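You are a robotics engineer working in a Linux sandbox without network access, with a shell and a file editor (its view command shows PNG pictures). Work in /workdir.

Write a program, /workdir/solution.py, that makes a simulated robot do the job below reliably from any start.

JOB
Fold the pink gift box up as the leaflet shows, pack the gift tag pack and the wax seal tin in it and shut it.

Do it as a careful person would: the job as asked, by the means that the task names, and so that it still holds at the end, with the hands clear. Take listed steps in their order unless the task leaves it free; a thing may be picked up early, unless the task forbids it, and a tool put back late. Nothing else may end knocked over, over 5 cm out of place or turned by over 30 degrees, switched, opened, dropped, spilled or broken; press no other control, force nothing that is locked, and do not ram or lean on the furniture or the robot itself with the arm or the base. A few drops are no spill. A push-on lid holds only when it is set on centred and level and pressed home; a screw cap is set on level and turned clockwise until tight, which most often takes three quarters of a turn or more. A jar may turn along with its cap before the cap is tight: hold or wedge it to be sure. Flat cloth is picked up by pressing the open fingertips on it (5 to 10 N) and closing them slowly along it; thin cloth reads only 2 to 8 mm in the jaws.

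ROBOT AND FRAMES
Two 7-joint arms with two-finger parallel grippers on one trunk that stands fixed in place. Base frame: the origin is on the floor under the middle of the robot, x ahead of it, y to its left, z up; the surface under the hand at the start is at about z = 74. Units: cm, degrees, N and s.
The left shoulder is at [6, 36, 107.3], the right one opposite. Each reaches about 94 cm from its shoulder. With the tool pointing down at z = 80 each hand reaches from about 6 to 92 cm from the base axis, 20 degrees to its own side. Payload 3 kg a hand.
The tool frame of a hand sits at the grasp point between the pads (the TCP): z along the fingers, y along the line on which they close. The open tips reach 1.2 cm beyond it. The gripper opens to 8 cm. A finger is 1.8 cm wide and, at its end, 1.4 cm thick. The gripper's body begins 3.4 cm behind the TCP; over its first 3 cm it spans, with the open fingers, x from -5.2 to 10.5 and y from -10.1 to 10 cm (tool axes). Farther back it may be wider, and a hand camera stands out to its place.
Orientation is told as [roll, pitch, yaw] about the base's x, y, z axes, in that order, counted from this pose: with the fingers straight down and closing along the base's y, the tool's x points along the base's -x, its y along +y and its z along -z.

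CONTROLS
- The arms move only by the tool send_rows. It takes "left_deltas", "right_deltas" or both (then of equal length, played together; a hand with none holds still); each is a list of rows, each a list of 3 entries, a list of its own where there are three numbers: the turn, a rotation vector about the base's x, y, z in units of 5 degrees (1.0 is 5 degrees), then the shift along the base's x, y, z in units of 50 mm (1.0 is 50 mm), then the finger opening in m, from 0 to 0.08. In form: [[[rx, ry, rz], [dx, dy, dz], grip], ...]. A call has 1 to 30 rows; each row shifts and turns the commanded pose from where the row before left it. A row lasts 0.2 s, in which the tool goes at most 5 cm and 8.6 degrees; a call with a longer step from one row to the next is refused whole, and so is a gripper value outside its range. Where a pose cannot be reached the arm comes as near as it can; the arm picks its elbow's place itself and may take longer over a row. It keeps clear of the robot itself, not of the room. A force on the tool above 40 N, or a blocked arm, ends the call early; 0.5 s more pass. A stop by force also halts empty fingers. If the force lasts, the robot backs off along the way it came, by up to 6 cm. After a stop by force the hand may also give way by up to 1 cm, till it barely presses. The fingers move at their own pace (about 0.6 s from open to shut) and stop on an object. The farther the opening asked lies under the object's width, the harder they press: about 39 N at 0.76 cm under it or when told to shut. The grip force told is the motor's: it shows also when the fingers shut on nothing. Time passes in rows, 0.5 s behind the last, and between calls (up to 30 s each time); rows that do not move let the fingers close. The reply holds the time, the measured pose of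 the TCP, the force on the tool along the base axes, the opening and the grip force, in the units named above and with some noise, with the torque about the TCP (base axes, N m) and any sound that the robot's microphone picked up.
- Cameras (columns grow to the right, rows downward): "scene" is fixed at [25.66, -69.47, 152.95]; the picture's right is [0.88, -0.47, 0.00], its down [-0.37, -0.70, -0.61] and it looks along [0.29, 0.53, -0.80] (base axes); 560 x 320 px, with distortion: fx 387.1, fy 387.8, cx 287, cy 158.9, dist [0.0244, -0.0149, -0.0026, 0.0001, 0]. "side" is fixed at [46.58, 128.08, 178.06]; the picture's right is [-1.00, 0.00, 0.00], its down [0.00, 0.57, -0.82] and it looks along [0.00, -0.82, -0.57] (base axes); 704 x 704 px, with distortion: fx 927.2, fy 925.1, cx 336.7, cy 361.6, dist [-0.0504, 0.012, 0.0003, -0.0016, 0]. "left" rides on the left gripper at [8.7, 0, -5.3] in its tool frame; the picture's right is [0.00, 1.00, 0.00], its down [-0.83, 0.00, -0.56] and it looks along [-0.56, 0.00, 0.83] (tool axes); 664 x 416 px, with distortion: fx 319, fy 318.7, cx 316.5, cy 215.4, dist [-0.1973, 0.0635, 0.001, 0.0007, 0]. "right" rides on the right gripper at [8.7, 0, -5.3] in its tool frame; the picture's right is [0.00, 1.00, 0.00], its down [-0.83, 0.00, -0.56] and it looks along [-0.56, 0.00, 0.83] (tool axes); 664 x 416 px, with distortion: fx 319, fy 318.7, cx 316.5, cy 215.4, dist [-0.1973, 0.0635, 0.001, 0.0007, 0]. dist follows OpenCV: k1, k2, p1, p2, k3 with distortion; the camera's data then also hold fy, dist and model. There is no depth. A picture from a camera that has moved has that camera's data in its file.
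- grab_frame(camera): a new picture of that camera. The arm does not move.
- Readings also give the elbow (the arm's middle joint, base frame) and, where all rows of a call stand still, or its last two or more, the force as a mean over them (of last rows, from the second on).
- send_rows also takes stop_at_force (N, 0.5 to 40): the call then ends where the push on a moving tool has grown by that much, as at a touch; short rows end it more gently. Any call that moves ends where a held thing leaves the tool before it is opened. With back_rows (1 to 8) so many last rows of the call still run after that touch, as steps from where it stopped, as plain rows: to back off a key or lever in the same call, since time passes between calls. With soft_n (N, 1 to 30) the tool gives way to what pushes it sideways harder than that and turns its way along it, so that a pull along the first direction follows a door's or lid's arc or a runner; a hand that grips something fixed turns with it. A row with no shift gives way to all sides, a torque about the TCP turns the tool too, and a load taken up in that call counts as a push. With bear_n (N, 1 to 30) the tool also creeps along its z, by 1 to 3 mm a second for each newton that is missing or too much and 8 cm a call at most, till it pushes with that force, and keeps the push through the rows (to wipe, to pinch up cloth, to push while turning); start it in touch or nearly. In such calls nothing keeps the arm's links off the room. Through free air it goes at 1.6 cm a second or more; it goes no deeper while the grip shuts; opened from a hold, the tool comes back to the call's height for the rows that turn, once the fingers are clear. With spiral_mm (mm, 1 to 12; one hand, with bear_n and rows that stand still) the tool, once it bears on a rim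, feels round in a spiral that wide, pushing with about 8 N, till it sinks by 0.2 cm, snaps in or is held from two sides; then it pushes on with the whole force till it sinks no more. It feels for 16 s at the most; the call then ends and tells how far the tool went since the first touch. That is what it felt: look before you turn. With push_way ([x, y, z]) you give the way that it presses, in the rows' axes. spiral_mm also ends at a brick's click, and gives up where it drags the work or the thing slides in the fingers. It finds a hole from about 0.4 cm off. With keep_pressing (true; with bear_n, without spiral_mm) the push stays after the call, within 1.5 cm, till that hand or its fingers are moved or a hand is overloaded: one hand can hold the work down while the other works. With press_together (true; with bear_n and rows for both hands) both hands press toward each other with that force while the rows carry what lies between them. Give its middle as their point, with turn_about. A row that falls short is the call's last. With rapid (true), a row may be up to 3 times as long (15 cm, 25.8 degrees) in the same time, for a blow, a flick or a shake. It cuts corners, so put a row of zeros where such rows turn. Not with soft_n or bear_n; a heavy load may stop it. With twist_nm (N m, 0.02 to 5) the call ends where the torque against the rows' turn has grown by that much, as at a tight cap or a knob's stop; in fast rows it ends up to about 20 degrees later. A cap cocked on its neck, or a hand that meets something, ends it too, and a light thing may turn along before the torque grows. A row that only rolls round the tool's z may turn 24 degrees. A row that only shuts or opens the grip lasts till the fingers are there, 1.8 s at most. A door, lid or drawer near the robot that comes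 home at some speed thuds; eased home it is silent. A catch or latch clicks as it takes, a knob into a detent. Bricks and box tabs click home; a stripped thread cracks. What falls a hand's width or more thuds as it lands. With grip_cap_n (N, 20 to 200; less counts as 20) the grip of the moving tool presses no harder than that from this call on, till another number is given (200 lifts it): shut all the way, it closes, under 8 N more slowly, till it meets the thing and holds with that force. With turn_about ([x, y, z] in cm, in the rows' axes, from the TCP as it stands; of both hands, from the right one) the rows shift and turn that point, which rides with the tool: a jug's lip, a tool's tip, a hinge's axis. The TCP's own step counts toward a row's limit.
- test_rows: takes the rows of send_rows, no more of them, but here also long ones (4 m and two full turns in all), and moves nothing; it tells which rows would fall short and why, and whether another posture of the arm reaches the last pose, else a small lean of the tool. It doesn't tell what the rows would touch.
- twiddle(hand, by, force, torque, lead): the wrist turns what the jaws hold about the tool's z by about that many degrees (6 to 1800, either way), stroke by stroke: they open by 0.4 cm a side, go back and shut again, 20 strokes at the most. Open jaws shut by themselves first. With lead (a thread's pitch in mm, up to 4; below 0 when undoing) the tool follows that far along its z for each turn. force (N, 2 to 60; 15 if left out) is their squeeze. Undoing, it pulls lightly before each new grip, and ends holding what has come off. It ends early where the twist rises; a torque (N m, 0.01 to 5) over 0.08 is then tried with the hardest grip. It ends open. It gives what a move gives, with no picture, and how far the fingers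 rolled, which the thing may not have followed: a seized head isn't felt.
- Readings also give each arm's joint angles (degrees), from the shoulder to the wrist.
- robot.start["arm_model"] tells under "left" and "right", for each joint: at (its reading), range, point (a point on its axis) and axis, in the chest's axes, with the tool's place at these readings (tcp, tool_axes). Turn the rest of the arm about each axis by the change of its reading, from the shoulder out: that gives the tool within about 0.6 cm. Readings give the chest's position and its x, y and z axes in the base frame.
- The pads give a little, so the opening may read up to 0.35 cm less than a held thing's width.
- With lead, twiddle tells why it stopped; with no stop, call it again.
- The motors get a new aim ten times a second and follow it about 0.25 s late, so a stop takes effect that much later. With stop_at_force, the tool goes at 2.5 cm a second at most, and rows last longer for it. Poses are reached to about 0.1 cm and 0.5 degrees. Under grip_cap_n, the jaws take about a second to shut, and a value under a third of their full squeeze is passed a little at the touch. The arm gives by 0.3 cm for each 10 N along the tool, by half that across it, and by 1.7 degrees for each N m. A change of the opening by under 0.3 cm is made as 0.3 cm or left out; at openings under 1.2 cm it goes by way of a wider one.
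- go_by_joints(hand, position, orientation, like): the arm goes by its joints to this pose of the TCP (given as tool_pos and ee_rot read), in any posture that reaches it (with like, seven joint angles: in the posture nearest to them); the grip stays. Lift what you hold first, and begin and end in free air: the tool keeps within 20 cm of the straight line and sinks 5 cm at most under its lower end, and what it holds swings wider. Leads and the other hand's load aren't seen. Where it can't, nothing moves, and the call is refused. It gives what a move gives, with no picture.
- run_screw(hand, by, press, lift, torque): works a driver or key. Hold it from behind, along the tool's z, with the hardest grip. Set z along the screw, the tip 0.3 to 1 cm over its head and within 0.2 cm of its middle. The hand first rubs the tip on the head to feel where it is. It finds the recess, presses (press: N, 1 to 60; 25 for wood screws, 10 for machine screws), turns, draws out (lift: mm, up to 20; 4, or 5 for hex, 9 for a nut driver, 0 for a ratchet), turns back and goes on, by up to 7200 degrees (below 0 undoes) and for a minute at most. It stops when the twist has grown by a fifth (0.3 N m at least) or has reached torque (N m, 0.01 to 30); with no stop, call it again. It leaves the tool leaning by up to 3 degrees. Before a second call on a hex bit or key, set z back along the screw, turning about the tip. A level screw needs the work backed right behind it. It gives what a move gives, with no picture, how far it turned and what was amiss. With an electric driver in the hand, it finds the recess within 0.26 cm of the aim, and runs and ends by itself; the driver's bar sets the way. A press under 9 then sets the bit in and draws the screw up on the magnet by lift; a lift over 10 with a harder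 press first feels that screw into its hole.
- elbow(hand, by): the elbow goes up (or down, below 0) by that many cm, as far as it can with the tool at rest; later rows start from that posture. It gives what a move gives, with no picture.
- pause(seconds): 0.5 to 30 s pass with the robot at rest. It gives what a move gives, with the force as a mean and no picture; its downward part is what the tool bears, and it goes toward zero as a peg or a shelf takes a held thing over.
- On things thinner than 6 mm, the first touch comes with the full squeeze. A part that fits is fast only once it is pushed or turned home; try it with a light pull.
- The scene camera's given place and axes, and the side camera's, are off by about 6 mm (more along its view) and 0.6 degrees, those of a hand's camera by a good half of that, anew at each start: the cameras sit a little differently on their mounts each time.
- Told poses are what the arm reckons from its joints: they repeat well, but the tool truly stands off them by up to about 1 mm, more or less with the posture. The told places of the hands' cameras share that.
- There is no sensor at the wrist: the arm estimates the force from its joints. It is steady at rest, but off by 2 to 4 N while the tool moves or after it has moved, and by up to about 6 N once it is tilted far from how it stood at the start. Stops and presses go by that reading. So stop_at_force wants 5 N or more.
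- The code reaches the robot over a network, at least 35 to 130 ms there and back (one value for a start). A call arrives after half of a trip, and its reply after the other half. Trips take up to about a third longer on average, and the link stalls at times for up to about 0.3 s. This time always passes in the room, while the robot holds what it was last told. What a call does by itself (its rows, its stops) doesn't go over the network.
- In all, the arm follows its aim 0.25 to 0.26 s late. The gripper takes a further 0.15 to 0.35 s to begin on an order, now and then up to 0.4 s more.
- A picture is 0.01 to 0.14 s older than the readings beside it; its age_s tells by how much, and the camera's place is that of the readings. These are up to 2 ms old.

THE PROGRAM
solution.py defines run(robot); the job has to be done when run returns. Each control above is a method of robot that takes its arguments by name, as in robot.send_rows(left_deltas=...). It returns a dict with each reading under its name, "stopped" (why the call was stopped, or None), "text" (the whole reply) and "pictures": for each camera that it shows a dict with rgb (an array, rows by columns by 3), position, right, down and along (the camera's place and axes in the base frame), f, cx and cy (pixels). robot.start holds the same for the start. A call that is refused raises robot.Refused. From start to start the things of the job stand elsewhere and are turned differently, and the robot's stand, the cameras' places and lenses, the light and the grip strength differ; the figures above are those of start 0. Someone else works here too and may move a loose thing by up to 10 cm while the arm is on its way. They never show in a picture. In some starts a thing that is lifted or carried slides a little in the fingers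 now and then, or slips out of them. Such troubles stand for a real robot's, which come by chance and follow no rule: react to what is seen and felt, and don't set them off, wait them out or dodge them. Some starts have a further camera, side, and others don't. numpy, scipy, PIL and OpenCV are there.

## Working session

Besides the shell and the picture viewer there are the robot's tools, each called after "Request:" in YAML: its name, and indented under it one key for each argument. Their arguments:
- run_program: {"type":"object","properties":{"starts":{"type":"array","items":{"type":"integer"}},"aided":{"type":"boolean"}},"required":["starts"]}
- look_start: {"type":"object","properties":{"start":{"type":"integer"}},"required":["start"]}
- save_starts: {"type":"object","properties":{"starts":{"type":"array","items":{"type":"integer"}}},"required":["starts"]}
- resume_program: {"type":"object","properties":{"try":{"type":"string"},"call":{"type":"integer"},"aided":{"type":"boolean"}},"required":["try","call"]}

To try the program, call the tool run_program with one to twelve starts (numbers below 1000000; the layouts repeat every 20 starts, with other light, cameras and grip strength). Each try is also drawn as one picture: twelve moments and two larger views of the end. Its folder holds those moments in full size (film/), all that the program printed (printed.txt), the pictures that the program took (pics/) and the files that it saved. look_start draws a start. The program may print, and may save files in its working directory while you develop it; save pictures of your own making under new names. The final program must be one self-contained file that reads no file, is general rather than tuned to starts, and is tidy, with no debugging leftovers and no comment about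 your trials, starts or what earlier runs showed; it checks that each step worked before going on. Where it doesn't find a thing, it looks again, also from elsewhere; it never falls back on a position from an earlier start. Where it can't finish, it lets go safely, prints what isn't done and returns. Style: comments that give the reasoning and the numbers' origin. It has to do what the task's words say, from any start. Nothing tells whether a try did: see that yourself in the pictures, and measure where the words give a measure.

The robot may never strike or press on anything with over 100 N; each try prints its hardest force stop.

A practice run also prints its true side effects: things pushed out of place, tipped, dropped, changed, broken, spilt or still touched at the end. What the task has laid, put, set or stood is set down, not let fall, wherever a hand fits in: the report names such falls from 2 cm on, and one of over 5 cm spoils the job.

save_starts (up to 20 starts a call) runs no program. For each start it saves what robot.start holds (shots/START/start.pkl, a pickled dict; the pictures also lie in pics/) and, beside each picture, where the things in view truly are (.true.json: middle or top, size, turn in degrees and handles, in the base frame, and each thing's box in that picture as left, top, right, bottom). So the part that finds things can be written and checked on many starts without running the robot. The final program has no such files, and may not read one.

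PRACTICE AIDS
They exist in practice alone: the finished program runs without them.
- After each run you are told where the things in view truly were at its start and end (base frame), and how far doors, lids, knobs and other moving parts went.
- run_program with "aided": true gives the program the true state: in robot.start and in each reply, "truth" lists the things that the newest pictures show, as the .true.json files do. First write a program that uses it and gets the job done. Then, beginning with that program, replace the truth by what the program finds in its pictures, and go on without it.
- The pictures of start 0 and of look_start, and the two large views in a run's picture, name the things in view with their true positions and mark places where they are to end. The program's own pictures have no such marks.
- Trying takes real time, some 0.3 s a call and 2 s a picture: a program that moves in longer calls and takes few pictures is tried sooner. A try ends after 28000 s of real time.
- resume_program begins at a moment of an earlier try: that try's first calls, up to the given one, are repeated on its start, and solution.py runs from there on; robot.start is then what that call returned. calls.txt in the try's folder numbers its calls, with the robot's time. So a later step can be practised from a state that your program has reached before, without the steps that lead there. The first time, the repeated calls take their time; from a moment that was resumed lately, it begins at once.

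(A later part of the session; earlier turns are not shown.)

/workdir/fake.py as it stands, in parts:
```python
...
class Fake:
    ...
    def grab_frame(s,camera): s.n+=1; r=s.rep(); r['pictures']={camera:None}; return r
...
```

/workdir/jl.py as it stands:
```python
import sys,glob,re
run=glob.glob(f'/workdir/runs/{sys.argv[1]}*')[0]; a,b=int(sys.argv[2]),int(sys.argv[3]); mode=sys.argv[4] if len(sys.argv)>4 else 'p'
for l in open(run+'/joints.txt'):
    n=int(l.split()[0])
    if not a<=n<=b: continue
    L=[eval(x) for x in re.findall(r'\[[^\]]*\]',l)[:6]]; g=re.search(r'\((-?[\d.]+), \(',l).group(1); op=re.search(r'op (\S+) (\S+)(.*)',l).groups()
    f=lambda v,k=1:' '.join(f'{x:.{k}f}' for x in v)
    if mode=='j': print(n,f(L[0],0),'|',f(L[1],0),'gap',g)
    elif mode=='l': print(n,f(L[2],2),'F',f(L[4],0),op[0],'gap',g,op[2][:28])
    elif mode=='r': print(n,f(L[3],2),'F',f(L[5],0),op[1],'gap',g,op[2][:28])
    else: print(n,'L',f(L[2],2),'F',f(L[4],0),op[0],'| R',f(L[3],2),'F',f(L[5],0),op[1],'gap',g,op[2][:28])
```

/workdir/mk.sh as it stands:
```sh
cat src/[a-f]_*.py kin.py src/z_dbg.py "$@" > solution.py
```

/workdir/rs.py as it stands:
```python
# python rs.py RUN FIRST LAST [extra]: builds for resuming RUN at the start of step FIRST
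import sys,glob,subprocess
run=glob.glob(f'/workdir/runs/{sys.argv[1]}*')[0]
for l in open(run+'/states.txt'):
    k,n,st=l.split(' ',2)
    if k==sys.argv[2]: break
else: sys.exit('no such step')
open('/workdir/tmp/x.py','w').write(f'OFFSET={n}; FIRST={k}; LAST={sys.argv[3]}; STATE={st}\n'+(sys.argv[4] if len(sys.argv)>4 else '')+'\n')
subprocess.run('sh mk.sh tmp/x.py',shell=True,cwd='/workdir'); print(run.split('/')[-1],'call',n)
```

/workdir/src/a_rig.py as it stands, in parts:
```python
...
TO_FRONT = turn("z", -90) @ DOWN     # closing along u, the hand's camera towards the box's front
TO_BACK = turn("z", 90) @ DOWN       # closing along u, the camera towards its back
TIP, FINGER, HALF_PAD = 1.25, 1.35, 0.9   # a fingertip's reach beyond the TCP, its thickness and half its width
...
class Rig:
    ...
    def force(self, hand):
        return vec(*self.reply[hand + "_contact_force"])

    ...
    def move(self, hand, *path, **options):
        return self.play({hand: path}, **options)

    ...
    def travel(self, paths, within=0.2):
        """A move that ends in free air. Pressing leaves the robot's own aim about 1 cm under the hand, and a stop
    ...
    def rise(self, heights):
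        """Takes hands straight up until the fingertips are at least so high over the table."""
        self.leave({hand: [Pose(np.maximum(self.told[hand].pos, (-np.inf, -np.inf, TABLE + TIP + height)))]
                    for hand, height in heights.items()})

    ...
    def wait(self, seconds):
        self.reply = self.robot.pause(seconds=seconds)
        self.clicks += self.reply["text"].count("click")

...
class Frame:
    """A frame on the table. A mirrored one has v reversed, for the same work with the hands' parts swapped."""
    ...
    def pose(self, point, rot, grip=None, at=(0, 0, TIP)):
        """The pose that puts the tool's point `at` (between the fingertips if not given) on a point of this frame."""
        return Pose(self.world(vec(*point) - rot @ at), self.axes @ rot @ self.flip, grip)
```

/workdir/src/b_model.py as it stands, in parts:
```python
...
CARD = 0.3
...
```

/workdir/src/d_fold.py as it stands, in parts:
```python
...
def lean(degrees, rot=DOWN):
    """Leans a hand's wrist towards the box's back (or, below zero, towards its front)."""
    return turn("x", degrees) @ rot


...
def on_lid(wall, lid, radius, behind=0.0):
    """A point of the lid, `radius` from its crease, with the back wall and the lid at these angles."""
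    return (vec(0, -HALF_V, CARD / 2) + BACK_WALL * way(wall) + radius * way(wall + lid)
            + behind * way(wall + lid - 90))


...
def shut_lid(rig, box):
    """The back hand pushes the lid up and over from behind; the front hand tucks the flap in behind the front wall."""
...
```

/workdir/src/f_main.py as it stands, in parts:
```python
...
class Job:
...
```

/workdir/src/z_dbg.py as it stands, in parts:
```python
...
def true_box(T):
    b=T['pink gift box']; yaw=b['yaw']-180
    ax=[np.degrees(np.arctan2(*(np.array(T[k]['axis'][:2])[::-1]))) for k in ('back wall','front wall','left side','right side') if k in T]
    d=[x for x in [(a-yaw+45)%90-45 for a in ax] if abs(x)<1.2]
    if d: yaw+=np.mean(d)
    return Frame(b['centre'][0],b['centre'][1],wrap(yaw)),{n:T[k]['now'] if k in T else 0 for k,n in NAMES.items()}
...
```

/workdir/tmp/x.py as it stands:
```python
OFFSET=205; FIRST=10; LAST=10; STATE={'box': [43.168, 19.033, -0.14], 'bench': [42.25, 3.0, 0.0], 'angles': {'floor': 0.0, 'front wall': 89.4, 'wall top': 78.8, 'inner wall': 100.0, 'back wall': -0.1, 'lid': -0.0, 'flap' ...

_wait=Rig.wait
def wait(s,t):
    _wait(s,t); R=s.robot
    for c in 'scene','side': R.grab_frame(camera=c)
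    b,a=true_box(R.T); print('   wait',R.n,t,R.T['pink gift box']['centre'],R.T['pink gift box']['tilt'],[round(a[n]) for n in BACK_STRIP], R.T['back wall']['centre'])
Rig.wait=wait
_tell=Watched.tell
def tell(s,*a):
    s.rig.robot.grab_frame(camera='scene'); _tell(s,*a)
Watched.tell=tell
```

Request:
run_program:
  starts: [101,102,105,107]

```text
start 101: the program ran to its end; ended at 676 s after 368 calls; force stops 1, the hardest at 40 N; side effects: none; picture: runs/077_start101/film.png
truly, at the start (base frame, cm): pink gift box middle [45.2, -22.3, 74.1], turned 146.0 degrees; gift tag pack middle [35.2, 12.3, 74.8], turned 152.0 degrees; pink gift box inside top [45.1, -22.4, 74.3], turned 146.0 degrees; wax seal tin middle [52.4, 8.7, 74.8], turned -114.0 degrees; pink gift box left side middle [53.8, -28.0, 74.1], turned to 0.0 degrees (shut 90.0, open 0.0); pink gift box left front ear middle [59.4, -19.7, 74.1], turned to -0.0 degrees (shut 90.0, open 0.0); pink gift box left back ear middle [48.3, -36.1, 74.1], turned to 0.0 degrees (shut 90.0, open 0.0); iron type holder middle [64.0, 4.0, 75.0], turned -90.0 degrees; pink gift box front wall middle [50.7, -14.1, 74.1], turned to -0.0 degrees (shut 90.0, open 0.0); pink gift box back wall middle [39.7, -30.4, 74.1], turned to -0.0 degrees (shut 90.0, open 0.0); pink gift box wall top middle [52.1, -12.1, 74.1], turned to -0.0 degrees (shut 90.0, open 0.0); pink gift box inner wall middle [53.5, -10.0, 74.1], turned to 0.0 degrees (shut 90.0, open 0.0); pink gift box left lid wing middle [42.1, -43.6, 74.1], turned to 0.0 degrees (shut 90.0, open 0.0); roller handle middle [64.0, -46.1, 76.5], turned -90.0 degrees; pink gift box right side middle [36.7, -16.5, 74.1], turned to 0.0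 degrees (shut 90.0, open 0.0); gift box leaflet middle [84.8, -21.1, 87.3], turned -102.0 degrees
truly, at the end (base frame, cm): pink gift box middle [43.5, 17.3, 74.1], turned -178.0 degrees; gift tag pack middle [43.7, 14.3, 75.1], turned -87.0 degrees; pink gift box inside top [43.5, 17.2, 74.3], turned -178.0 degrees; wax seal tin middle [43.4, 20.3, 75.1], turned -161.0 degrees; pink gift box lid middle [43.5, 16.6, 78.4], turned to 93.2 degrees (shut 90.0, open 0.0); pink gift box right lid wing middle [35.8, 16.7, 76.8], turned to 92.0 degrees (shut 90.0, open 0.0); pink gift box right side middle [35.3, 17.1, 76.3], turned to 89.1 degrees (shut 90.0, open 0.0); pink gift box wall top middle [43.3, 24.7, 78.5], turned to 78.4 degrees (shut 90.0, open 0.0); pink gift box right back ear middle [37.9, 9.9, 76.3], turned to 89.5 degrees (shut 90.0, open 0.0); pink gift box right front ear middle [37.8, 24.5, 76.3], turned to 89.5 degrees (shut 90.0, open 0.0); pink gift box lid flap middle [43.3, 23.9, 76.7], turned to 86.3 degrees (shut 90.0, open 0.0); pink gift box inner wall middle [43.3, 24.3, 76.5], turned to 100.5 degrees (shut 90.0, open 0.0); pink gift box front wall middle [43.3, 25.0, 76.3], turned to 89.4 degrees (shut 90.0, open 0.0); pink gift box back wall middle [43.7, 9.6, 76.3], turned to 87.1 degrees (shut 90.0, open 0.0); pink gift box left lid wing middle [51.1, 17.1, 76.8], turned to 92.8 degrees (shut 90.0, open 0.0); pink gift box left front ear middle [48.7, 24.8, 76.3], turned to 89.5 degrees (shut 90.0, open 0.0)
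truly, parts that move: pink gift box left side turns from 90 (shut) to 0 (open) degrees: 0 at the start, 0 to 147.7 on the way, 89.3 at the end; pink gift box left front ear turns from 90 (shut) to 0 (open) degrees: -0 at the start, -32.1 to 155 on the way, 89.5 at the end; pink gift box left back ear turns from 90 (shut) to 0 (open) degrees: 0 at the start, -32 to 156.9 on the way, 88.2 at the end; pink gift box front wall turns from 90 (shut) to 0 (open) degrees: -0 at the start, -0 to 92.1 on the way, 89.4 at the end; pink gift box back wall turns from 90 (shut) to 0 (open) degrees: -0 at the start, -0.6 to 90.6 on the way, 87.1 at the end; pink gift box wall top turns from 90 (shut) to 0 (open) degrees: -0 at the start, -0 to 80.6 on the way, 78.4 at the end; pink gift box inner wall turns from 90 (shut) to 0 (open) degrees: 0 at the start, 0 to 123.2 on the way, 100.5 at the end; pink gift box left lid wing turns from 90 (shut) to 0 (open) degrees: 0 at the start, 0 to 163.3 on the way, 92.8 at the end
== 0 clear_table
[14|24]C 45.3 -22.2 -34.0 q1.00 
   mounts [ 0.14  0.51 -0.45 -0.05  0.14  0.18] [-0.18  0.09 -0.54 -0.03  0.01  0.06]
   14 pack 35.3 12.4 60 s0.83 
   14 tin 52.4 8.8 0 s0.87 
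   17 pack 35.3 12.4 64 s0.80 
   26 pack 42.0 40.7 176 s0.82 
   29 tin 52.2 8.8 0 s0.92 
   38 tin 54.2 38.9 0 s0.91 
[43|74]S 45.3 -22.2 -34.0 q1.00 
== 1 fold_first_side
[62|111]S 45.3 -22.2 -34.6 q0.96 s-=83 fe-=-4 be-=-17
== 2 place_blank
[74|137]S 42.1 3.0 0.3 q0.96 
== 3 fold_second_side
[91|172] 42.0 2.9 -0.6 q0.94 s+=82 fe+=-13 be+=-11
== 4 fold_front_ears
[118|221] 41.9 2.9 -0.4 q1.00 fe+=90 fe-=90
== 5 fold_front_wall
[135|253] 41.9 2.8 -0.5 q0.99 FW=47 WT=4 IW=3
== 6 fold_inner_wall
[145|274] 41.9 2.7 -0.4 q0.98 FW=16 WT=14 IW=52
== 7 lock_inner_wall
   173 heard: click, click
[178|319] 41.9 2.9 -0.3 q1.00 FW=91 WT=79 IW=100
== 8 fold_back_ears
[196|354] 41.9 2.9 -0.4 q1.00 be+=65 be-=60
== 9 move_box_along
[204|366] 43.3 18.9 0.1 q0.99 
== 10 fold_back_wall
[229|411] 43.2 19.0 0.7 q0.99 BW=12 LID=23 FL=16
   236 right hand(row 12: the arm would meet the other arm; short by 1.3 cm and 3.0 degrees)
folding the back wall up: stopped in row 1 (left hand): the force on the tool passed its limit at 40 N (the readings are from after the stop)
[244|440] 43.3 18.6 0.9 q1.00 BW=32 LID=21 FL=15
== 11 fold_wings_and_flap
[258|468] 43.3 18.5 1.0 q0.99 BW=9 LID=23 FL=16
[296|546] 43.3 18.0 1.5 q0.99 w+=92 w-=91 BW=17 LID=10 FL=69
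[310|575] 43.3 17.7 1.6 q1.00 BW=28 LID=12 FL=69
== 12 pack_items
   313 pack 42.0 40.7 176 s0.81 
[322|598] 43.3 17.7 1.6 q1.00 
   322 pack 43.5 14.5 4 s0.83 
   325 tin 54.2 38.9 0 s0.91 
packing the wax seal tin: the jaws do not hold the wax seal tin across
[333|614] 43.3 17.7 1.7 q0.99 
   336 tin 57.3 46.6 0 s0.86 
   339 tin 57.2 46.6 0 s0.91 
[348|634] 43.4 17.7 1.6 q0.99 
   348 tin 43.2 20.5 0 s0.92 
== 13 shut_box
[366|672] 43.5 17.3 1.5 q1.00 BW=85 LID=92
DONE 85.9883814341552 93.16167730477572

start 102: the program ran to its end; ended at 661 s after 354 calls; force stops 0; side effects: none; picture: runs/077_start102/film.png
truly, at the start (base frame, cm): pink gift box middle [43.5, -8.1, 74.1], turned 158.0 degrees; gift tag pack middle [35.5, 17.5, 74.8], turned -108.0 degrees; pink gift box inside top [43.4, -8.2, 74.3], turned 158.0 degrees; wax seal tin middle [49.1, 16.9, 74.8], turned -91.0 degrees; pink gift box left back ear middle [49.3, -21.0, 74.1], turned to 0.0 degrees (shut 90.0, open 0.0); pink gift box left lid wing middle [44.7, -29.6, 74.1], turned to 0.0 degrees (shut 90.0, open 0.0); pink gift box left side middle [53.0, -12.0, 74.1], turned to 0.0 degrees (shut 90.0, open 0.0); pink gift box back wall middle [39.7, -17.2, 74.1], turned to -0.0 degrees (shut 90.0, open 0.0); pink gift box lid middle [36.2, -25.8, 74.1], turned to 0.0 degrees (shut 90.0, open 0.0); pink gift box left front ear middle [56.8, -2.7, 74.1], turned to -0.0 degrees (shut 90.0, open 0.0); pink gift box lid flap middle [32.8, -34.0, 74.1], turned to 0.0 degrees (shut 90.0, open 0.0); roller handle middle [64.0, -41.1, 76.5], turned -90.0 degrees; pink gift box right back ear middle [30.2, -13.2, 74.1], turned to 0.0 degrees (shut 90.0, open 0.0);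 pink gift box front wall middle [47.2, 1.0, 74.1], turned to -0.0 degrees (shut 90.0, open 0.0); pink gift box right lid wing middle [27.5, -22.5, 74.1], turned to 0.0 degrees (shut 90.0, open 0.0); pink gift box right side middle [33.9, -4.2, 74.1], turned to 0.0 degrees (shut 90.0, open 0.0)
truly, at the end (base frame, cm): pink gift box middle [43.5, 18.5, 74.1], turned -179.0 degrees; gift tag pack middle [43.7, 15.1, 75.1], turned -90.0 degrees; pink gift box inside top [43.5, 18.4, 74.3], turned -179.0 degrees; wax seal tin middle [43.5, 21.4, 75.1], turned -134.0 degrees; pink gift box right lid wing middle [35.8, 18.0, 77.2], turned to 91.4 degrees (shut 90.0, open 0.0); pink gift box lid middle [43.5, 17.8, 78.8], turned to 90.3 degrees (shut 90.0, open 0.0); pink gift box right side middle [35.3, 18.3, 76.3], turned to 89.1 degrees (shut 90.0, open 0.0); pink gift box wall top middle [43.3, 25.9, 78.5], turned to 78.0 degrees (shut 90.0, open 0.0); pink gift box right back ear middle [37.9, 11.1, 76.3], turned to 89.3 degrees (shut 90.0, open 0.0); pink gift box lid flap middle [43.3, 25.1, 77.4], turned to 88.4 degrees (shut 90.0, open 0.0); pink gift box right front ear middle [37.8, 25.7, 76.3], turned to 89.5 degrees (shut 90.0, open 0.0); pink gift box inner wall middle [43.3, 25.5, 76.5], turned to 100.8 degrees (shut 90.0, open 0.0); pink gift box back wall middle [43.7, 10.8, 76.3], turned to 86.8 degrees (shut 90.0, open 0.0); pink gift box front wall middle [43.3, 26.2, 76.3], turned to 89.5 degrees (shut 90.0, open 0.0); pink gift box left lid wing middle [51.1, 18.3, 77.2], turned to 93.0 degrees (shut 90.0, open 0.0); pink gift box left front ear middle [48.8, 26.0, 76.3], turned to 89.5 degrees (shut 90.0, open 0.0)
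truly, parts that move: pink gift box left back ear turns from 90 (shut) to 0 (open) degrees: 0 at the start, -39.8 to 156.2 on the way, 87.9 at the end; pink gift box left lid wing turns from 90 (shut) to 0 (open) degrees: 0 at the start, 0 to 162.6 on the way, 93 at the end; pink gift box left side turns from 90 (shut) to 0 (open) degrees: 0 at the start, 0 to 149.6 on the way, 89.3 at the end; pink gift box back wall turns from 90 (shut) to 0 (open) degrees: -0 at the start, -0.6 to 90.6 on the way, 86.8 at the end; pink gift box lid turns from 90 (shut) to 0 (open) degrees: 0 at the start, -0.3 to 90.9 on the way, 90.3 at the end; pink gift box left front ear turns from 90 (shut) to 0 (open) degrees: -0 at the start, -39.8 to 158.9 on the way, 89.5 at the end; pink gift box lid flap turns from 90 (shut) to 0 (open) degrees: 0 at the start, -0.1 to 120.8 on the way, 88.4 at the end; pink gift box right back ear turns from 90 (shut) to 0 (open) degrees: 0 at the start, -45.4 to 158.7 on the way, 89.3 at the end
== 0 clear_table
[14|25]C 43.5 -8.1 -22.3 q1.00 
   mounts [ 0.31  0.17 -0.38 -0.06 -0.43 -0.21] [-0.06 -0.   -0.37 -0.11 -0.08 -0.04]
   14 pack 35.3 17.3 164 s0.79 
   14 tin 48.9 16.7 0 s0.82 
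   17 pack 35.3 17.5 164 s0.81 
   26 pack 42.2 41.2 0 s0.82 
   29 tin 49.1 16.9 0 s0.92 
   38 tin 54.0 38.9 0 s0.92 
[43|74]S 43.4 -8.1 -22.3 q1.00 
== 1 fold_first_side
[62|110]S 43.6 -8.1 -23.0 q0.99 s-=84 fe-=-19 be-=-17
== 2 place_blank
[75|134]S 42.0 3.1 -0.1 q0.99 
== 3 fold_second_side
[91|168] 42.0 3.0 -0.8 q1.00 s+=83 fe+=-17 be+=-13
== 4 fold_front_ears
[118|215] 41.9 3.1 -0.6 q1.00 fe+=90 fe-=96
== 5 fold_front_wall
[134|247] 41.9 3.0 -0.6 q0.99 FW=46 WT=4 IW=5
== 6 fold_inner_wall
[144|268] 41.9 2.7 -0.6 q0.98 FW=18 WT=13 IW=52
== 7 lock_inner_wall
   174 heard: click, click
[179|317] 41.8 2.9 -0.3 q1.00 FW=90 WT=79 IW=100
== 8 fold_back_ears
[197|352] 41.8 2.8 -0.3 q0.99 be+=70 be-=70
== 9 move_box_along
[206|365] 43.2 18.9 0.2 q0.99 
== 10 fold_back_wall
[230|412] 43.2 18.9 0.5 q0.99 BW=13 LID=22 FL=16
   237 right hand(row 12: the arm would meet the other arm; short by 1.3 cm and 3.0 degrees)
[244|441] 43.3 18.6 0.7 q0.99 BW=33 LID=18 FL=15
== 11 fold_wings_and_flap
[258|470] 43.3 18.6 0.8 q0.99 BW=8 LID=25 FL=16
[295|546] 43.4 18.2 1.0 q0.99 w+=94 w-=92 BW=16 LID=10 FL=69
[309|575] 43.5 18.0 1.2 q0.98 BW=28 LID=13 FL=69
== 12 pack_items
   312 pack 42.2 41.2 0 s0.83 
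[321|598] 43.5 18.0 1.2 q0.99 
   321 pack 43.5 14.6 0 s0.83 
   324 tin 53.9 38.9 0 s0.91 
[333|617] 43.5 18.1 1.1 q0.98 
   333 tin 43.4 20.6 0 s0.92 
== 13 shut_box
[352|656] 43.5 18.4 1.3 q1.00 BW=85 LID=93
DONE 86.1292760709688 91.05437780556714

start 105: the program ran to its end; ended at 705 s after 374 calls; force stops 0; side effects: none; picture: runs/077_start105/film.png
truly, at the start (base frame, cm): pink gift box middle [42.5, -16.6, 74.1], turned -159.0 degrees; gift tag pack middle [35.5, 13.8, 74.8], turned 104.0 degrees; pink gift box inside top [42.6, -16.8, 74.3], turned -159.0 degrees; wax seal tin middle [50.1, 14.2, 74.8], turned -73.0 degrees; pink gift box left lid wing middle [58.2, -31.4, 74.1], turned to 0.0 degrees (shut 90.0, open 0.0); roller handle middle [64.0, -41.1, 76.5], turned -90.0 degrees; pink gift box left back ear middle [55.6, -22.1, 74.1], turned to 0.0 degrees (shut 90.0, open 0.0); pink gift box lid middle [49.4, -34.5, 74.1], turned to 0.0 degrees (shut 90.0, open 0.0); pink gift box lid flap middle [52.5, -42.8, 74.1], turned to 0.0 degrees (shut 90.0, open 0.0); pink gift box back wall middle [46.1, -25.8, 74.1], turned to -0.0 degrees (shut 90.0, open 0.0); pink gift box left side middle [52.2, -13.0, 74.1], turned to 0.0 degrees (shut 90.0, open 0.0); pink gift box right lid wing middle [40.8, -38.1, 74.1], turned to 0.0 degrees (shut 90.0, open 0.0); iron type holder middle [64.0, 9.0, 75.0], turned -90.0 degrees; gift box leaflet middle [87.7, -14.4, 87.3], turned -87.0 degrees; pink gift box right back ear middle [36.4, -29.4, 74.1], turned to 0.0 degrees (shut 90.0, open 0.0); pink gift box right side middle [32.9, -20.3, 74.1], turned to 0.0 degrees (shut 90.0, open 0.0)
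truly, at the end (base frame, cm): pink gift box middle [43.7, 17.4, 74.1], turned -179.0 degrees; gift tag pack middle [43.7, 14.2, 75.1], turned 93.0 degrees; pink gift box inside top [43.7, 17.2, 74.3], turned -179.0 degrees; wax seal tin middle [43.7, 20.3, 75.1], turned -117.0 degrees; pink gift box lid middle [43.7, 16.6, 78.4], turned to 93.3 degrees (shut 90.0, open 0.0); pink gift box right lid wing middle [36.1, 16.8, 76.8], turned to 91.9 degrees (shut 90.0, open 0.0); pink gift box right side middle [35.5, 17.2, 76.3], turned to 89.4 degrees (shut 90.0, open 0.0); pink gift box wall top middle [43.6, 24.7, 78.5], turned to 78.8 degrees (shut 90.0, open 0.0); pink gift box right front ear middle [38.1, 24.6, 76.3], turned to 89.5 degrees (shut 90.0, open 0.0); pink gift box right back ear middle [38.1, 9.9, 76.3], turned to 89.3 degrees (shut 90.0, open 0.0); pink gift box lid flap middle [43.6, 23.9, 76.6], turned to 86.2 degrees (shut 90.0, open 0.0); pink gift box inner wall middle [43.6, 24.3, 76.5], turned to 100.1 degrees (shut 90.0, open 0.0); pink gift box front wall middle [43.6, 25.0, 76.3], turned to 89.4 degrees (shut 90.0, open 0.0); pink gift box back wall middle [43.8, 9.6, 76.3], turned to 87.1 degrees (shut 90.0, open 0.0); pink gift box left lid wing middle [51.4, 17.0, 76.8], turned to 92.0 degrees (shut 90.0, open 0.0); pink gift box left front ear middle [49.1, 24.8, 76.3], turned to 89.5 degrees (shut 90.0, open 0.0)
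truly, parts that move: pink gift box left lid wing turns from 90 (shut) to 0 (open) degrees: 0 at the start, 0 to 161.7 on the way, 92 at the end; pink gift box left back ear turns from 90 (shut) to 0 (open) degrees: 0 at the start, -40 to 155.4 on the way, 87.9 at the end; pink gift box lid turns from 90 (shut) to 0 (open) degrees: 0 at the start, -0.2 to 93.7 on the way, 93.3 at the end; pink gift box lid flap turns from 90 (shut) to 0 (open) degrees: 0 at the start, -0.1 to 124.7 on the way, 86.2 at the end; pink gift box back wall turns from 90 (shut) to 0 (open) degrees: -0 at the start, -0.6 to 90.6 on the way, 87.1 at the end; pink gift box left side turns from 90 (shut) to 0 (open) degrees: 0 at the start, -0.1 to 149.7 on the way, 89.4 at the end; pink gift box right lid wing turns from 90 (shut) to 0 (open) degrees: 0 at the start, 0 to 161.9 on the way, 91.9 at the end; pink gift box right back ear turns from 90 (shut) to 0 (open) degrees: 0 at the start, -11.8 to 158.2 on the way, 89.3 at the end
== 0 clear_table
[14|24]C 42.5 -16.6 20.9 q1.00 
   mounts [ 0.16  0.12 -0.09  0.07  0.02 -0.03] [-0.42  0.36 -0.23  0.05  0.06  0.22]
   14 pack 35.6 13.7 16 s0.84 
   14 tin 50.1 14.3 0 s0.81 
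   17 pack 35.6 13.9 12 s0.80 
   26 pack 42.2 41.0 4 s0.81 
   29 tin 50.0 14.2 0 s0.91 
   38 tin 53.7 39.1 0 s0.90 
[44|74]S 42.5 -16.6 20.9 q1.00 
== 1 fold_first_side
   56 right hand(row 17: the arm would meet the other arm; short by 0.6 cm and 0.0 degrees)
   58 right handjoint 4 at its end (1 is at the shoulder); short by 1.7 cm and 0.0 degrees)
[64|116]S 42.7 -16.7 21.8 q1.00 s-=79 fe-=-0 be-=-0
== 2 place_blank
[76|142]S 42.3 3.1 0.3 q1.00 
== 3 fold_second_side
[93|177] 42.2 3.0 -0.5 q1.00 s+=83 fe+=-17 be+=-13
== 4 fold_front_ears
[121|226] 42.2 2.9 -0.5 q1.00 fe+=91 fe-=90
== 5 fold_front_wall
[138|260] 42.2 2.8 -0.6 q1.00 FW=47 WT=4 IW=3
== 6 fold_inner_wall
[148|280] 42.3 2.7 -0.5 q0.97 FW=16 WT=15 IW=52
== 7 lock_inner_wall
   177 heard: click, click
[182|327] 42.3 2.8 -0.3 q1.00 FW=90 WT=79 IW=100
== 8 fold_back_ears
[200|362] 42.2 2.8 -0.3 q0.99 be+=75 be-=70
== 9 move_box_along
[208|376] 43.5 18.8 0.2 q0.99 
== 10 fold_back_wall
[232|422] 43.4 19.0 0.8 q1.00 BW=14 LID=21 FL=16
   239 right hand(row 12: the arm would meet the other arm; short by 1.3 cm and 3.0 degrees)
[246|450] 43.5 18.4 1.1 q0.99 BW=31 LID=21 FL=15
== 11 fold_wings_and_flap
[260|478] 43.5 18.4 1.2 q0.99 BW=10 LID=22 FL=16
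[299|557] 43.6 17.9 1.2 q0.99 w+=92 w-=92 BW=18 LID=8 FL=69
[313|588] 43.6 17.7 1.4 q0.99 BW=28 LID=13 FL=69
== 12 pack_items
   316 pack 42.2 41.0 4 s0.81 
packing the gift tag pack: the jaws do not hold the gift tag pack across
[325|611] 43.6 17.7 1.3 q0.99 
   328 pack 34.7 43.1 0 s0.83 
   331 pack 34.7 43.0 0 s0.80 
[341|644] 43.7 17.6 1.3 q0.99 
   341 pack 43.7 14.3 4 s0.83 
   344 tin 53.7 39.1 0 s0.90 
[353|662] 43.6 17.6 1.3 q0.99 
   353 tin 43.5 20.3 0 s0.92 
== 13 shut_box
[372|700] 43.7 17.3 0.8 q1.00 BW=85 LID=92
DONE 85.34933908375919 93.68647835763466

start 107: the program ran to its end; ended at 670 s after 373 calls; force stops 0; side effects: none; picture: runs/077_start107/film.png
truly, at the start (base frame, cm): pink gift box middle [42.8, -18.6, 74.1], turned 158.0 degrees; gift tag pack middle [37.2, 13.9, 74.8], turned 80.0 degrees; pink gift box inside top [42.8, -18.7, 74.3], turned 158.0 degrees; wax seal tin middle [50.8, 11.3, 74.8], turned -96.0 degrees; pink gift box left back ear middle [48.8, -31.5, 74.1], turned to 0.0 degrees (shut 90.0, open 0.0); pink gift box left lid wing middle [44.3, -40.1, 74.1], turned to 0.0 degrees (shut 90.0, open 0.0); pink gift box left side middle [52.4, -22.4, 74.1], turned to 0.0 degrees (shut 90.0, open 0.0); pink gift box back wall middle [39.2, -27.7, 74.1], turned to -0.0 degrees (shut 90.0, open 0.0); pink gift box lid middle [35.7, -36.3, 74.1], turned to 0.0 degrees (shut 90.0, open 0.0); roller handle middle [64.0, -46.1, 76.5], turned -90.0 degrees; iron type holder middle [64.0, 4.0, 75.0], turned -90.0 degrees; pink gift box left front ear middle [56.1, -13.1, 74.1], turned to -0.0 degrees (shut 90.0, open 0.0); pink gift box lid flap middle [32.4, -44.5, 74.1], turned to 0.0 degrees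 (shut 90.0, open 0.0); pink gift box right back ear middle [29.7, -23.8, 74.1], turned to 0.0 degrees (shut 90.0, open 0.0); pink gift box right lid wing middle [27.0, -33.1, 74.1], turned to 0.0 degrees (shut 90.0, open 0.0); pink gift box front wall middle [46.5, -9.5, 74.1], turned to -0.0 degrees (shut 90.0, open 0.0)
truly, at the end (base frame, cm): pink gift box middle [43.3, 18.2, 74.1], turned -179.0 degrees; gift tag pack middle [43.3, 14.8, 75.1], turned 92.0 degrees; pink gift box inside top [43.4, 18.0, 74.3], turned -179.0 degrees; wax seal tin middle [43.3, 21.1, 75.1], turned -139.0 degrees; pink gift box lid middle [43.4, 17.5, 78.4], turned to 93.5 degrees (shut 90.0, open 0.0); pink gift box right lid wing middle [35.7, 17.5, 76.7], turned to 91.8 degrees (shut 90.0, open 0.0); pink gift box right side middle [35.2, 18.0, 76.3], turned to 89.2 degrees (shut 90.0, open 0.0); pink gift box wall top middle [43.2, 25.5, 78.5], turned to 77.8 degrees (shut 90.0, open 0.0); pink gift box right back ear middle [37.8, 10.7, 76.3], turned to 89.5 degrees (shut 90.0, open 0.0); pink gift box right front ear middle [37.7, 25.4, 76.3], turned to 89.5 degrees (shut 90.0, open 0.0); pink gift box lid flap middle [43.2, 24.7, 76.6], turned to 86.0 degrees (shut 90.0, open 0.0); pink gift box inner wall middle [43.2, 25.2, 76.5], turned to 101.1 degrees (shut 90.0, open 0.0); pink gift box back wall middle [43.5, 10.4, 76.3], turned to 87.1 degrees (shut 90.0, open 0.0); pink gift box front wall middle [43.2, 25.9, 76.3], turned to 89.5 degrees (shut 90.0, open 0.0); pink gift box left lid wing middle [51.0, 17.9, 76.7], turned to 92.5 degrees (shut 90.0, open 0.0); pink gift box left front ear middle [48.6, 25.7, 76.3], turned to 89.5 degrees (shut 90.0, open 0.0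)
truly, parts that move: pink gift box left back ear turns from 90 (shut) to 0 (open) degrees: 0 at the start, -32 to 155.6 on the way, 87.6 at the end; pink gift box left lid wing turns from 90 (shut) to 0 (open) degrees: 0 at the start, 0 to 163 on the way, 92.5 at the end; pink gift box left side turns from 90 (shut) to 0 (open) degrees: 0 at the start, 0 to 147.7 on the way, 89.3 at the end; pink gift box back wall turns from 90 (shut) to 0 (open) degrees: -0 at the start, -0.6 to 90.6 on the way, 87.1 at the end; pink gift box lid turns from 90 (shut) to 0 (open) degrees: 0 at the start, -0.4 to 93.5 on the way, 93.5 at the end; pink gift box left front ear turns from 90 (shut) to 0 (open) degrees: -0 at the start, -32.1 to 156.4 on the way, 89.5 at the end; pink gift box lid flap turns from 90 (shut) to 0 (open) degrees: 0 at the start, -0.1 to 124.4 on the way, 86 at the end; pink gift box right back ear turns from 90 (shut) to 0 (open) degrees: 0 at the start, -48.2 to 157.8 on the way, 89.5 at the end
== 0 clear_table
[14|24]C 42.9 -18.6 -21.7 q1.00 
   mounts [ 0.17 -0.09 -0.26 -0.14  0.19 -0.12] [-0.14  0.38 -0.24  0.12  0.02  0.06]
   14 pack 37.2 13.9 168 s0.82 
   14 tin 50.7 11.2 0 s0.85 
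   17 pack 37.2 13.9 168 s0.82 
   27 pack 41.9 40.9 0 s0.82 
   30 tin 50.9 11.2 0 s0.91 
   39 tin 53.9 39.1 0 s0.90 
[44|75]S 42.9 -18.6 -21.7 q1.00 
== 1 fold_first_side
[62|112]S 43.0 -18.6 -21.9 q0.99 s-=84 fe-=-21 be-=-19
== 2 place_blank
[75|138]S 42.1 3.1 0.2 q0.97 
== 3 fold_second_side
[91|171] 42.1 3.0 -0.7 q0.97 s+=82 fe+=-13 be+=-11
== 4 fold_front_ears
[118|216] 42.1 3.1 -0.8 q0.96 fe+=90 fe-=92
== 5 fold_front_wall
[136|251] 42.1 2.9 -1.0 q0.96 FW=47 WT=4 IW=3
== 6 fold_inner_wall
[147|273] 42.2 2.7 -1.0 q0.96 FW=19 WT=9 IW=55
== 7 lock_inner_wall
   192 heard: click, click
[197|336] 42.0 2.8 -0.6 q0.99 FW=90 WT=79 IW=100
== 8 fold_back_ears
[215|369] 42.1 2.8 -0.8 q0.99 be+=70 be-=70
== 9 move_box_along
[223|381] 43.2 19.1 0.1 q1.00 
== 10 fold_back_wall
[247|427] 43.1 19.1 0.7 q0.99 BW=12 LID=22 FL=16
   254 right hand(row 12: the arm would meet the other arm; short by 1.1 cm and 3.0 degrees)
[261|456] 43.2 18.8 1.1 q1.00 BW=33 LID=19 FL=15
== 11 fold_wings_and_flap
[275|484] 43.2 18.7 1.2 q0.99 BW=8 LID=25 FL=16
[314|560] 43.3 18.3 1.2 q1.00 w+=93 w-=91 BW=15 LID=11 FL=69
[328|588] 43.3 17.9 1.6 q1.00 BW=26 LID=14 FL=69
== 12 pack_items
   331 pack 41.9 40.9 0 s0.82 
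[340|610] 43.3 17.9 1.5 q1.00 
   340 pack 43.4 14.5 0 s0.82 
   343 tin 53.7 39.1 0 s0.91 
[352|628] 43.3 17.9 1.5 q0.99 
   352 tin 43.2 20.6 0 s0.92 
== 13 shut_box
[371|665] 43.4 18.0 1.6 q1.00 BW=85 LID=92
DONE 85.1048671516635 106.3871910765385
```

```bash
cd /workdir && python jl.py 077_start102 338 350 r; echo; python jl.py 077_start101 352 364 r; cat runs/077_start102/calls.txt | tail -18 | cut -c1-100
```

```text
338 43.48 14.56 87.37 F 1 -2 0 0.0 gap 9.0  
339 43.38 18.32 83.73 F 2 -2 0 0.0 gap 5.6  
340 43.34 18.32 83.68 F 1 -0 1 0.0 gap 7.1  
341 43.36 18.28 83.68 F 1 0 1 0.0 gap 7.1  
342 43.33 18.74 82.89 F 2 -2 0 0.0 gap 6.2  
343 43.36 18.64 83.21 F -1 -5 7 0.0 gap 1.7  
344 43.38 19.15 81.64 F 1 -7 9 0.0 gap 0.3  
345 43.36 19.32 81.29 F 1 -1 -2 0.0 gap 10.0  
346 43.35 19.86 79.83 F 1 1 2 0.0 gap 7.5  
347 43.35 19.85 79.80 F 1 0 2 0.0 gap 7.5  
348 43.35 19.79 87.15 F 1 1 0 0.0 gap 6.9  
349 43.50 20.07 87.36 F 0 0 0 0.0 gap 6.6  
350 43.50 20.06 87.35 F 0 0 0 0.0 gap 6.6  

352 44.08 -10.10 82.06 F 1 -3 0 0.0 gap 32.9  
353 43.39 14.34 87.31 F 1 -4 1 0.0 gap 8.7  
354 43.33 18.06 83.72 F 0 -2 3 0.0 gap 5.4  
355 43.29 18.11 83.68 F 1 -1 3 0.0 gap 7.1  
356 43.30 18.10 83.68 F 2 -1 2 0.0 gap 6.9  
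357 43.31 18.47 82.99 F 0 -4 2 0.0 gap 6.0  
358 43.31 18.41 83.25 F 1 -6 6 0.0 gap 1.5  
359 43.35 18.96 81.43 F 1 -4 3 0.0 gap 0.0  
360 43.33 19.01 81.40 F 1 -2 1 0.0 gap 9.8  
361 43.33 19.59 79.91 F 0 0 4 0.0 gap 7.3  
362 43.34 19.58 79.90 F 0 0 4 0.0 gap 7.3  
363 43.34 19.57 87.26 F -0 -2 0 0.0 gap 6.6  
364 43.34 19.57 87.22 F -0 -2 0 0.0 gap 6.6  
337 624.2 s send_rows
338 630.9 s send_rows
339 632.7 s send_rows
340 634.0 s send_rows
341 634.8 s send_rows
342 636.4 s send_rows
343 639.0 s send_rows
344 640.5 s send_rows
345 641.9 s send_rows
346 643.9 s send_rows
347 647.5 s pause
348 648.6 s send_rows
349 650.1 s send_rows
350 653.8 s pause
351 656.2 s send_rows
352 656.3 s grab_frame
353 660.9 s send_rows
354 661.0 s grab_frame
```

View /workdir/runs/077_start102/film.png

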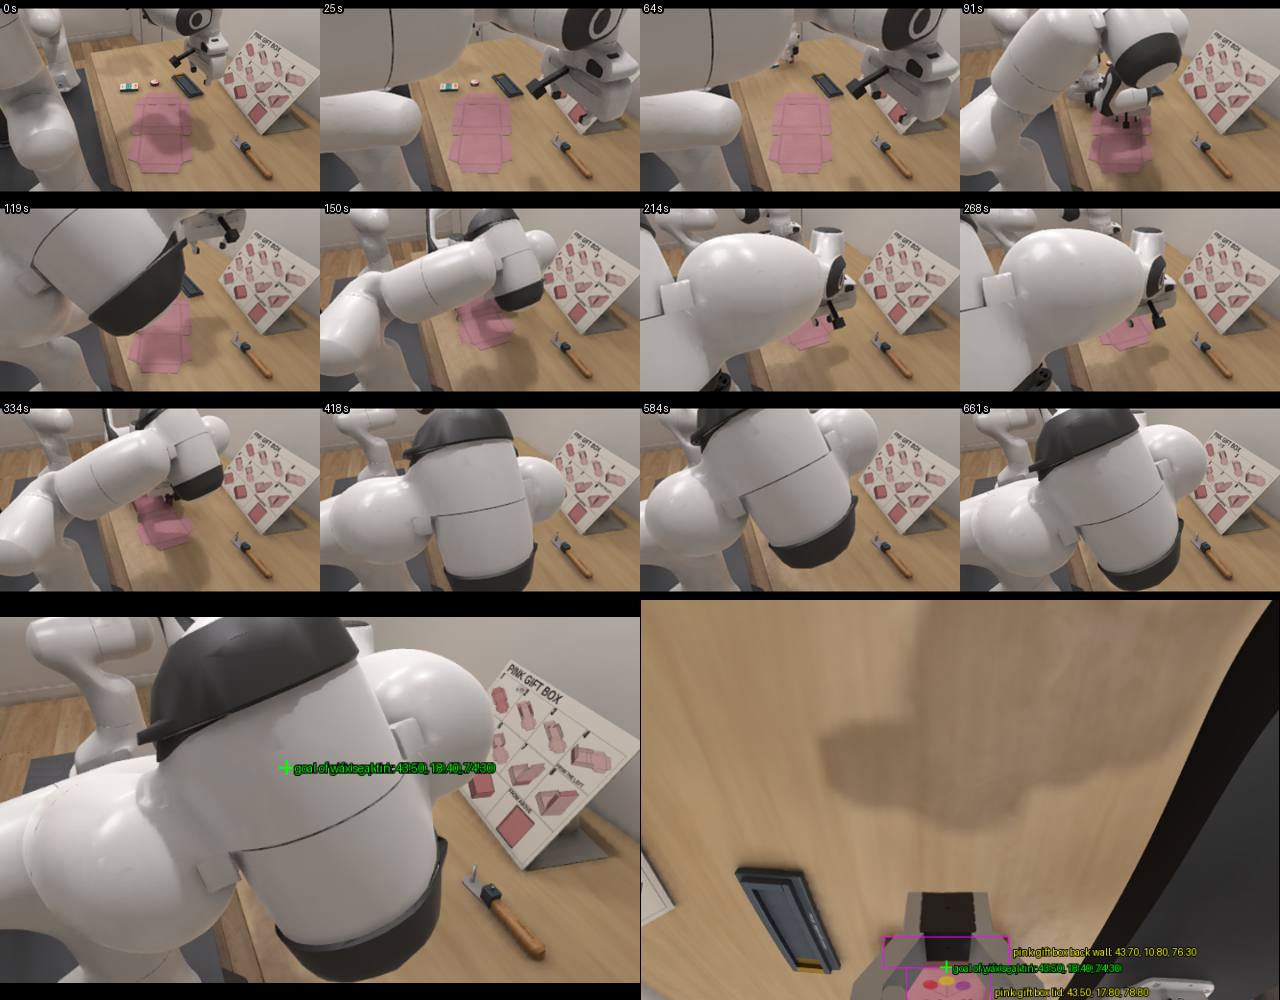

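```bash
cd /workdir && cat > tmp/e1.py <<'E'
def pr(rig,tag=''):
    R=rig.robot; R.grab_frame(camera='left'); R.grab_frame(camera='side'); b,a=true_box(R.T); T=R.T
    print(f"{R.n} {R.t:.0f} {tag:8s} BW{a['back wall']:.1f} L{a['lid']:.1f} FL{a['flap']:.1f} w{a['wing',1]:.1f},{a['wing',-1]:.1f} lidz {T['lid']['centre'][2]} flapz {T['lid flap']['centre'][2]} F{rig.force(BACK)[2]:.0f}")
def exp(job):
    rig,box=job.rig,job.box
    shut_lid(rig,box); pr(rig,'pressed')
    rig.rise({BACK:12}); pr(rig,'up')
    for t in 3,10,30: rig.wait(t); pr(rig,'wait')
    def pusher(wall, lid, radius, back=10):
        return box.pose(on_lid(wall, lid, radius, CARD / 2), lean(back, TO_BACK), 0, (-HALF_PAD, 0, TIP))
    for deep in 90,92:
        rig.travel({BACK:[pusher(90,80,12)]}); rig.move(BACK,pusher(90,deep,12),step=.5); rig.wait(3); pr(rig,f'p{deep}')
        rig.move(BACK,pusher(90,80,12),step=.5); pr(rig,'up'); rig.wait(20); pr(rig,'wait')
Job.STEPS=Job.STEPS[:13]+(exp,)
E
python rs.py 077_start102 13 13 "$(cat tmp/e1.py)"
```

```text
077_start102 call 333
```

Request:
resume_program:
  try: "077_start102"
  call: 333
  aided: true

```text
start 102: the program ran to its end; ended at 753 s after 50 calls; force stops 0; side effects: none; picture: runs/078_start102/film.png
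truly, at the start (base frame, cm): pink gift box middle [43.5, -8.1, 74.1], turned 158.0 degrees; gift tag pack middle [35.5, 17.5, 74.8], turned -108.0 degrees; pink gift box inside top [43.4, -8.2, 74.3], turned 158.0 degrees; wax seal tin middle [49.1, 16.9, 74.8], turned -91.0 degrees; pink gift box left back ear middle [49.3, -21.0, 74.1], turned to 0.0 degrees (shut 90.0, open 0.0); pink gift box left lid wing middle [44.7, -29.6, 74.1], turned to 0.0 degrees (shut 90.0, open 0.0); pink gift box left side middle [53.0, -12.0, 74.1], turned to 0.0 degrees (shut 90.0, open 0.0); pink gift box back wall middle [39.7, -17.2, 74.1], turned to -0.0 degrees (shut 90.0, open 0.0); pink gift box lid middle [36.2, -25.8, 74.1], turned to 0.0 degrees (shut 90.0, open 0.0); pink gift box left front ear middle [56.8, -2.7, 74.1], turned to -0.0 degrees (shut 90.0, open 0.0); pink gift box lid flap middle [32.8, -34.0, 74.1], turned to 0.0 degrees (shut 90.0, open 0.0); roller handle middle [64.0, -41.1, 76.5], turned -90.0 degrees; pink gift box right back ear middle [30.2, -13.2, 74.1], turned to 0.0 degrees (shut 90.0, open 0.0); pink gift box front wall middle [47.2, 1.0, 74.1], turned to -0.0 degrees (shut 90.0, open 0.0); pink gift box right lid wing middle [27.5, -22.5, 74.1], turned to 0.0 degrees (shut 90.0, open 0.0); pink gift box right side middle [33.9, -4.2, 74.1], turned to 0.0 degrees (shut 90.0, open 0.0)
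truly, at the end (base frame, cm): pink gift box middle [43.7, 17.6, 74.1], turned -179.0 degrees; pink gift box inside top [43.7, 17.4, 74.3], turned -179.0 degrees; pink gift box wall top middle [43.6, 24.9, 78.5], turned to 78.2 degrees (shut 90.0, open 0.0); pink gift box lid middle [43.7, 16.9, 78.2], turned to 95.0 degrees (shut 90.0, open 0.0); pink gift box inner wall middle [43.6, 24.6, 76.5], turned to 100.7 degrees (shut 90.0, open 0.0); pink gift box front wall middle [43.5, 25.3, 76.3], turned to 89.5 degrees (shut 90.0, open 0.0); pink gift box right lid wing middle [36.0, 17.0, 76.5], turned to 91.1 degrees (shut 90.0, open 0.0); pink gift box right side middle [35.5, 17.4, 76.3], turned to 89.6 degrees (shut 90.0, open 0.0); pink gift box left lid wing middle [51.3, 17.2, 76.5], turned to 92.7 degrees (shut 90.0, open 0.0); pink gift box left side middle [51.9, 17.7, 76.3], turned to 89.6 degrees (shut 90.0, open 0.0); pink gift box back wall middle [43.8, 9.8, 76.3], turned to 87.2 degrees (shut 90.0, open 0.0); iron type holder middle [64.0, 9.0, 75.0], turned -90.0 degrees
truly, parts that move: pink gift box left back ear turns from 90 (shut) to 0 (open) degrees: 0 at the start, -39.8 to 156.2 on the way, 87.9 at the end; pink gift box left lid wing turns from 90 (shut) to 0 (open) degrees: 0 at the start, 0 to 162.6 on the way, 92.7 at the end; pink gift box left side turns from 90 (shut) to 0 (open) degrees: 0 at the start, 0 to 149.6 on the way, 89.6 at the end; pink gift box back wall turns from 90 (shut) to 0 (open) degrees: -0 at the start, -0.6 to 90.6 on the way, 87.2 at the end; pink gift box lid turns from 90 (shut) to 0 (open) degrees: 0 at the start, -0.3 to 95 on the way, 95 at the end; pink gift box left front ear turns from 90 (shut)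 to 0 (open) degrees: -0 at the start, -39.8 to 158.9 on the way, 89.6 at the end; pink gift box lid flap turns from 90 (shut) to 0 (open) degrees: 0 at the start, -0.1 to 120.8 on the way, 84.6 at the end; pink gift box right back ear turns from 90 (shut) to 0 (open) degrees: 0 at the start, -45.4 to 158.7 on the way, 89.3 at the end
== 13 exp
349 647 pressed  BW87.1 L93.3 FL86.2 w92.7,91.2 lidz 78.4 flapz 76.6 F0
352 648 up       BW87.1 L93.3 FL86.2 w92.7,91.2 lidz 78.4 flapz 76.6 F-0
355 652 wait     BW87.1 L93.3 FL86.2 w92.7,91.2 lidz 78.4 flapz 76.6 F-0
358 663 wait     BW87.1 L93.3 FL86.2 w92.7,91.2 lidz 78.4 flapz 76.6 F-0
361 694 wait     BW87.1 L93.3 FL86.2 w92.7,91.2 lidz 78.4 flapz 76.6 F-0
366 700 p90      BW87.8 L93.9 FL85.9 w92.7,91.2 lidz 78.2 flapz 76.3 F0
369 702 up       BW87.2 L94.1 FL85.5 w92.7,91.2 lidz 78.3 flapz 76.4 F-1
372 723 wait     BW87.2 L94.1 FL85.5 w92.7,91.2 lidz 78.3 flapz 76.4 F-1
377 730 p92      BW87.9 L94.8 FL85.0 w92.7,91.2 lidz 78.1 flapz 76.1 F5
380 732 up       BW87.2 L95.0 FL84.6 w92.7,91.1 lidz 78.2 flapz 76.2 F-1
383 753 wait     BW87.2 L95.0 FL84.6 w92.7,91.1 lidz 78.2 flapz 76.2 F-1
DONE 27.4 12.6
```

```bash
cd /workdir && cat > tmp/e1.py <<'E'
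def pr(rig,tag=''):
    R=rig.robot; R.grab_frame(camera='left'); R.grab_frame(camera='side'); b,a=true_box(R.T); T=R.T
    print(f"{R.n} {R.t:.0f} {tag:8s} y{b.y} BW{a['back wall']:.1f} L{a['lid']:.1f} FL{a['flap']:.1f} w{a['wing',1]:.1f},{a['wing',-1]:.1f} lidz {T['lid']['centre'][2]} flapz {T['lid flap']['centre'][2]} F{rig.force(BACK)[2]:.0f}")
def exp(job):
    rig,box=job.rig,Frame(43.5,18.45,1.2); pr(rig,'begin')
    rig.travel({FRONT:[box.pose((0,16,12),TO_FRONT)]})
    def pusher(wall, lid, radius, back=10):
        return box.pose(on_lid(wall, lid, radius, CARD / 2), lean(back, TO_BACK), 0, (-HALF_PAD, 0, TIP))
    rig.travel({BACK:[pusher(90,60,11)]})
    for deep in 89,91,93:
        rig.travel({BACK:[pusher(90,80,11)]}); rig.move(BACK,pusher(90,deep,11),step=.5); rig.wait(2); pr(rig,f'p{deep}')
        rig.move(BACK,pusher(90,80,11),step=.5); pr(rig,'up'); rig.wait(10); pr(rig,'wait')
Job.STEPS=Job.STEPS[:13]+(exp,)
OFFSET=354
E
python rs.py 077_start102 13 13 "$(cat tmp/e1.py)"
```

```text
077_start102 call 333
```

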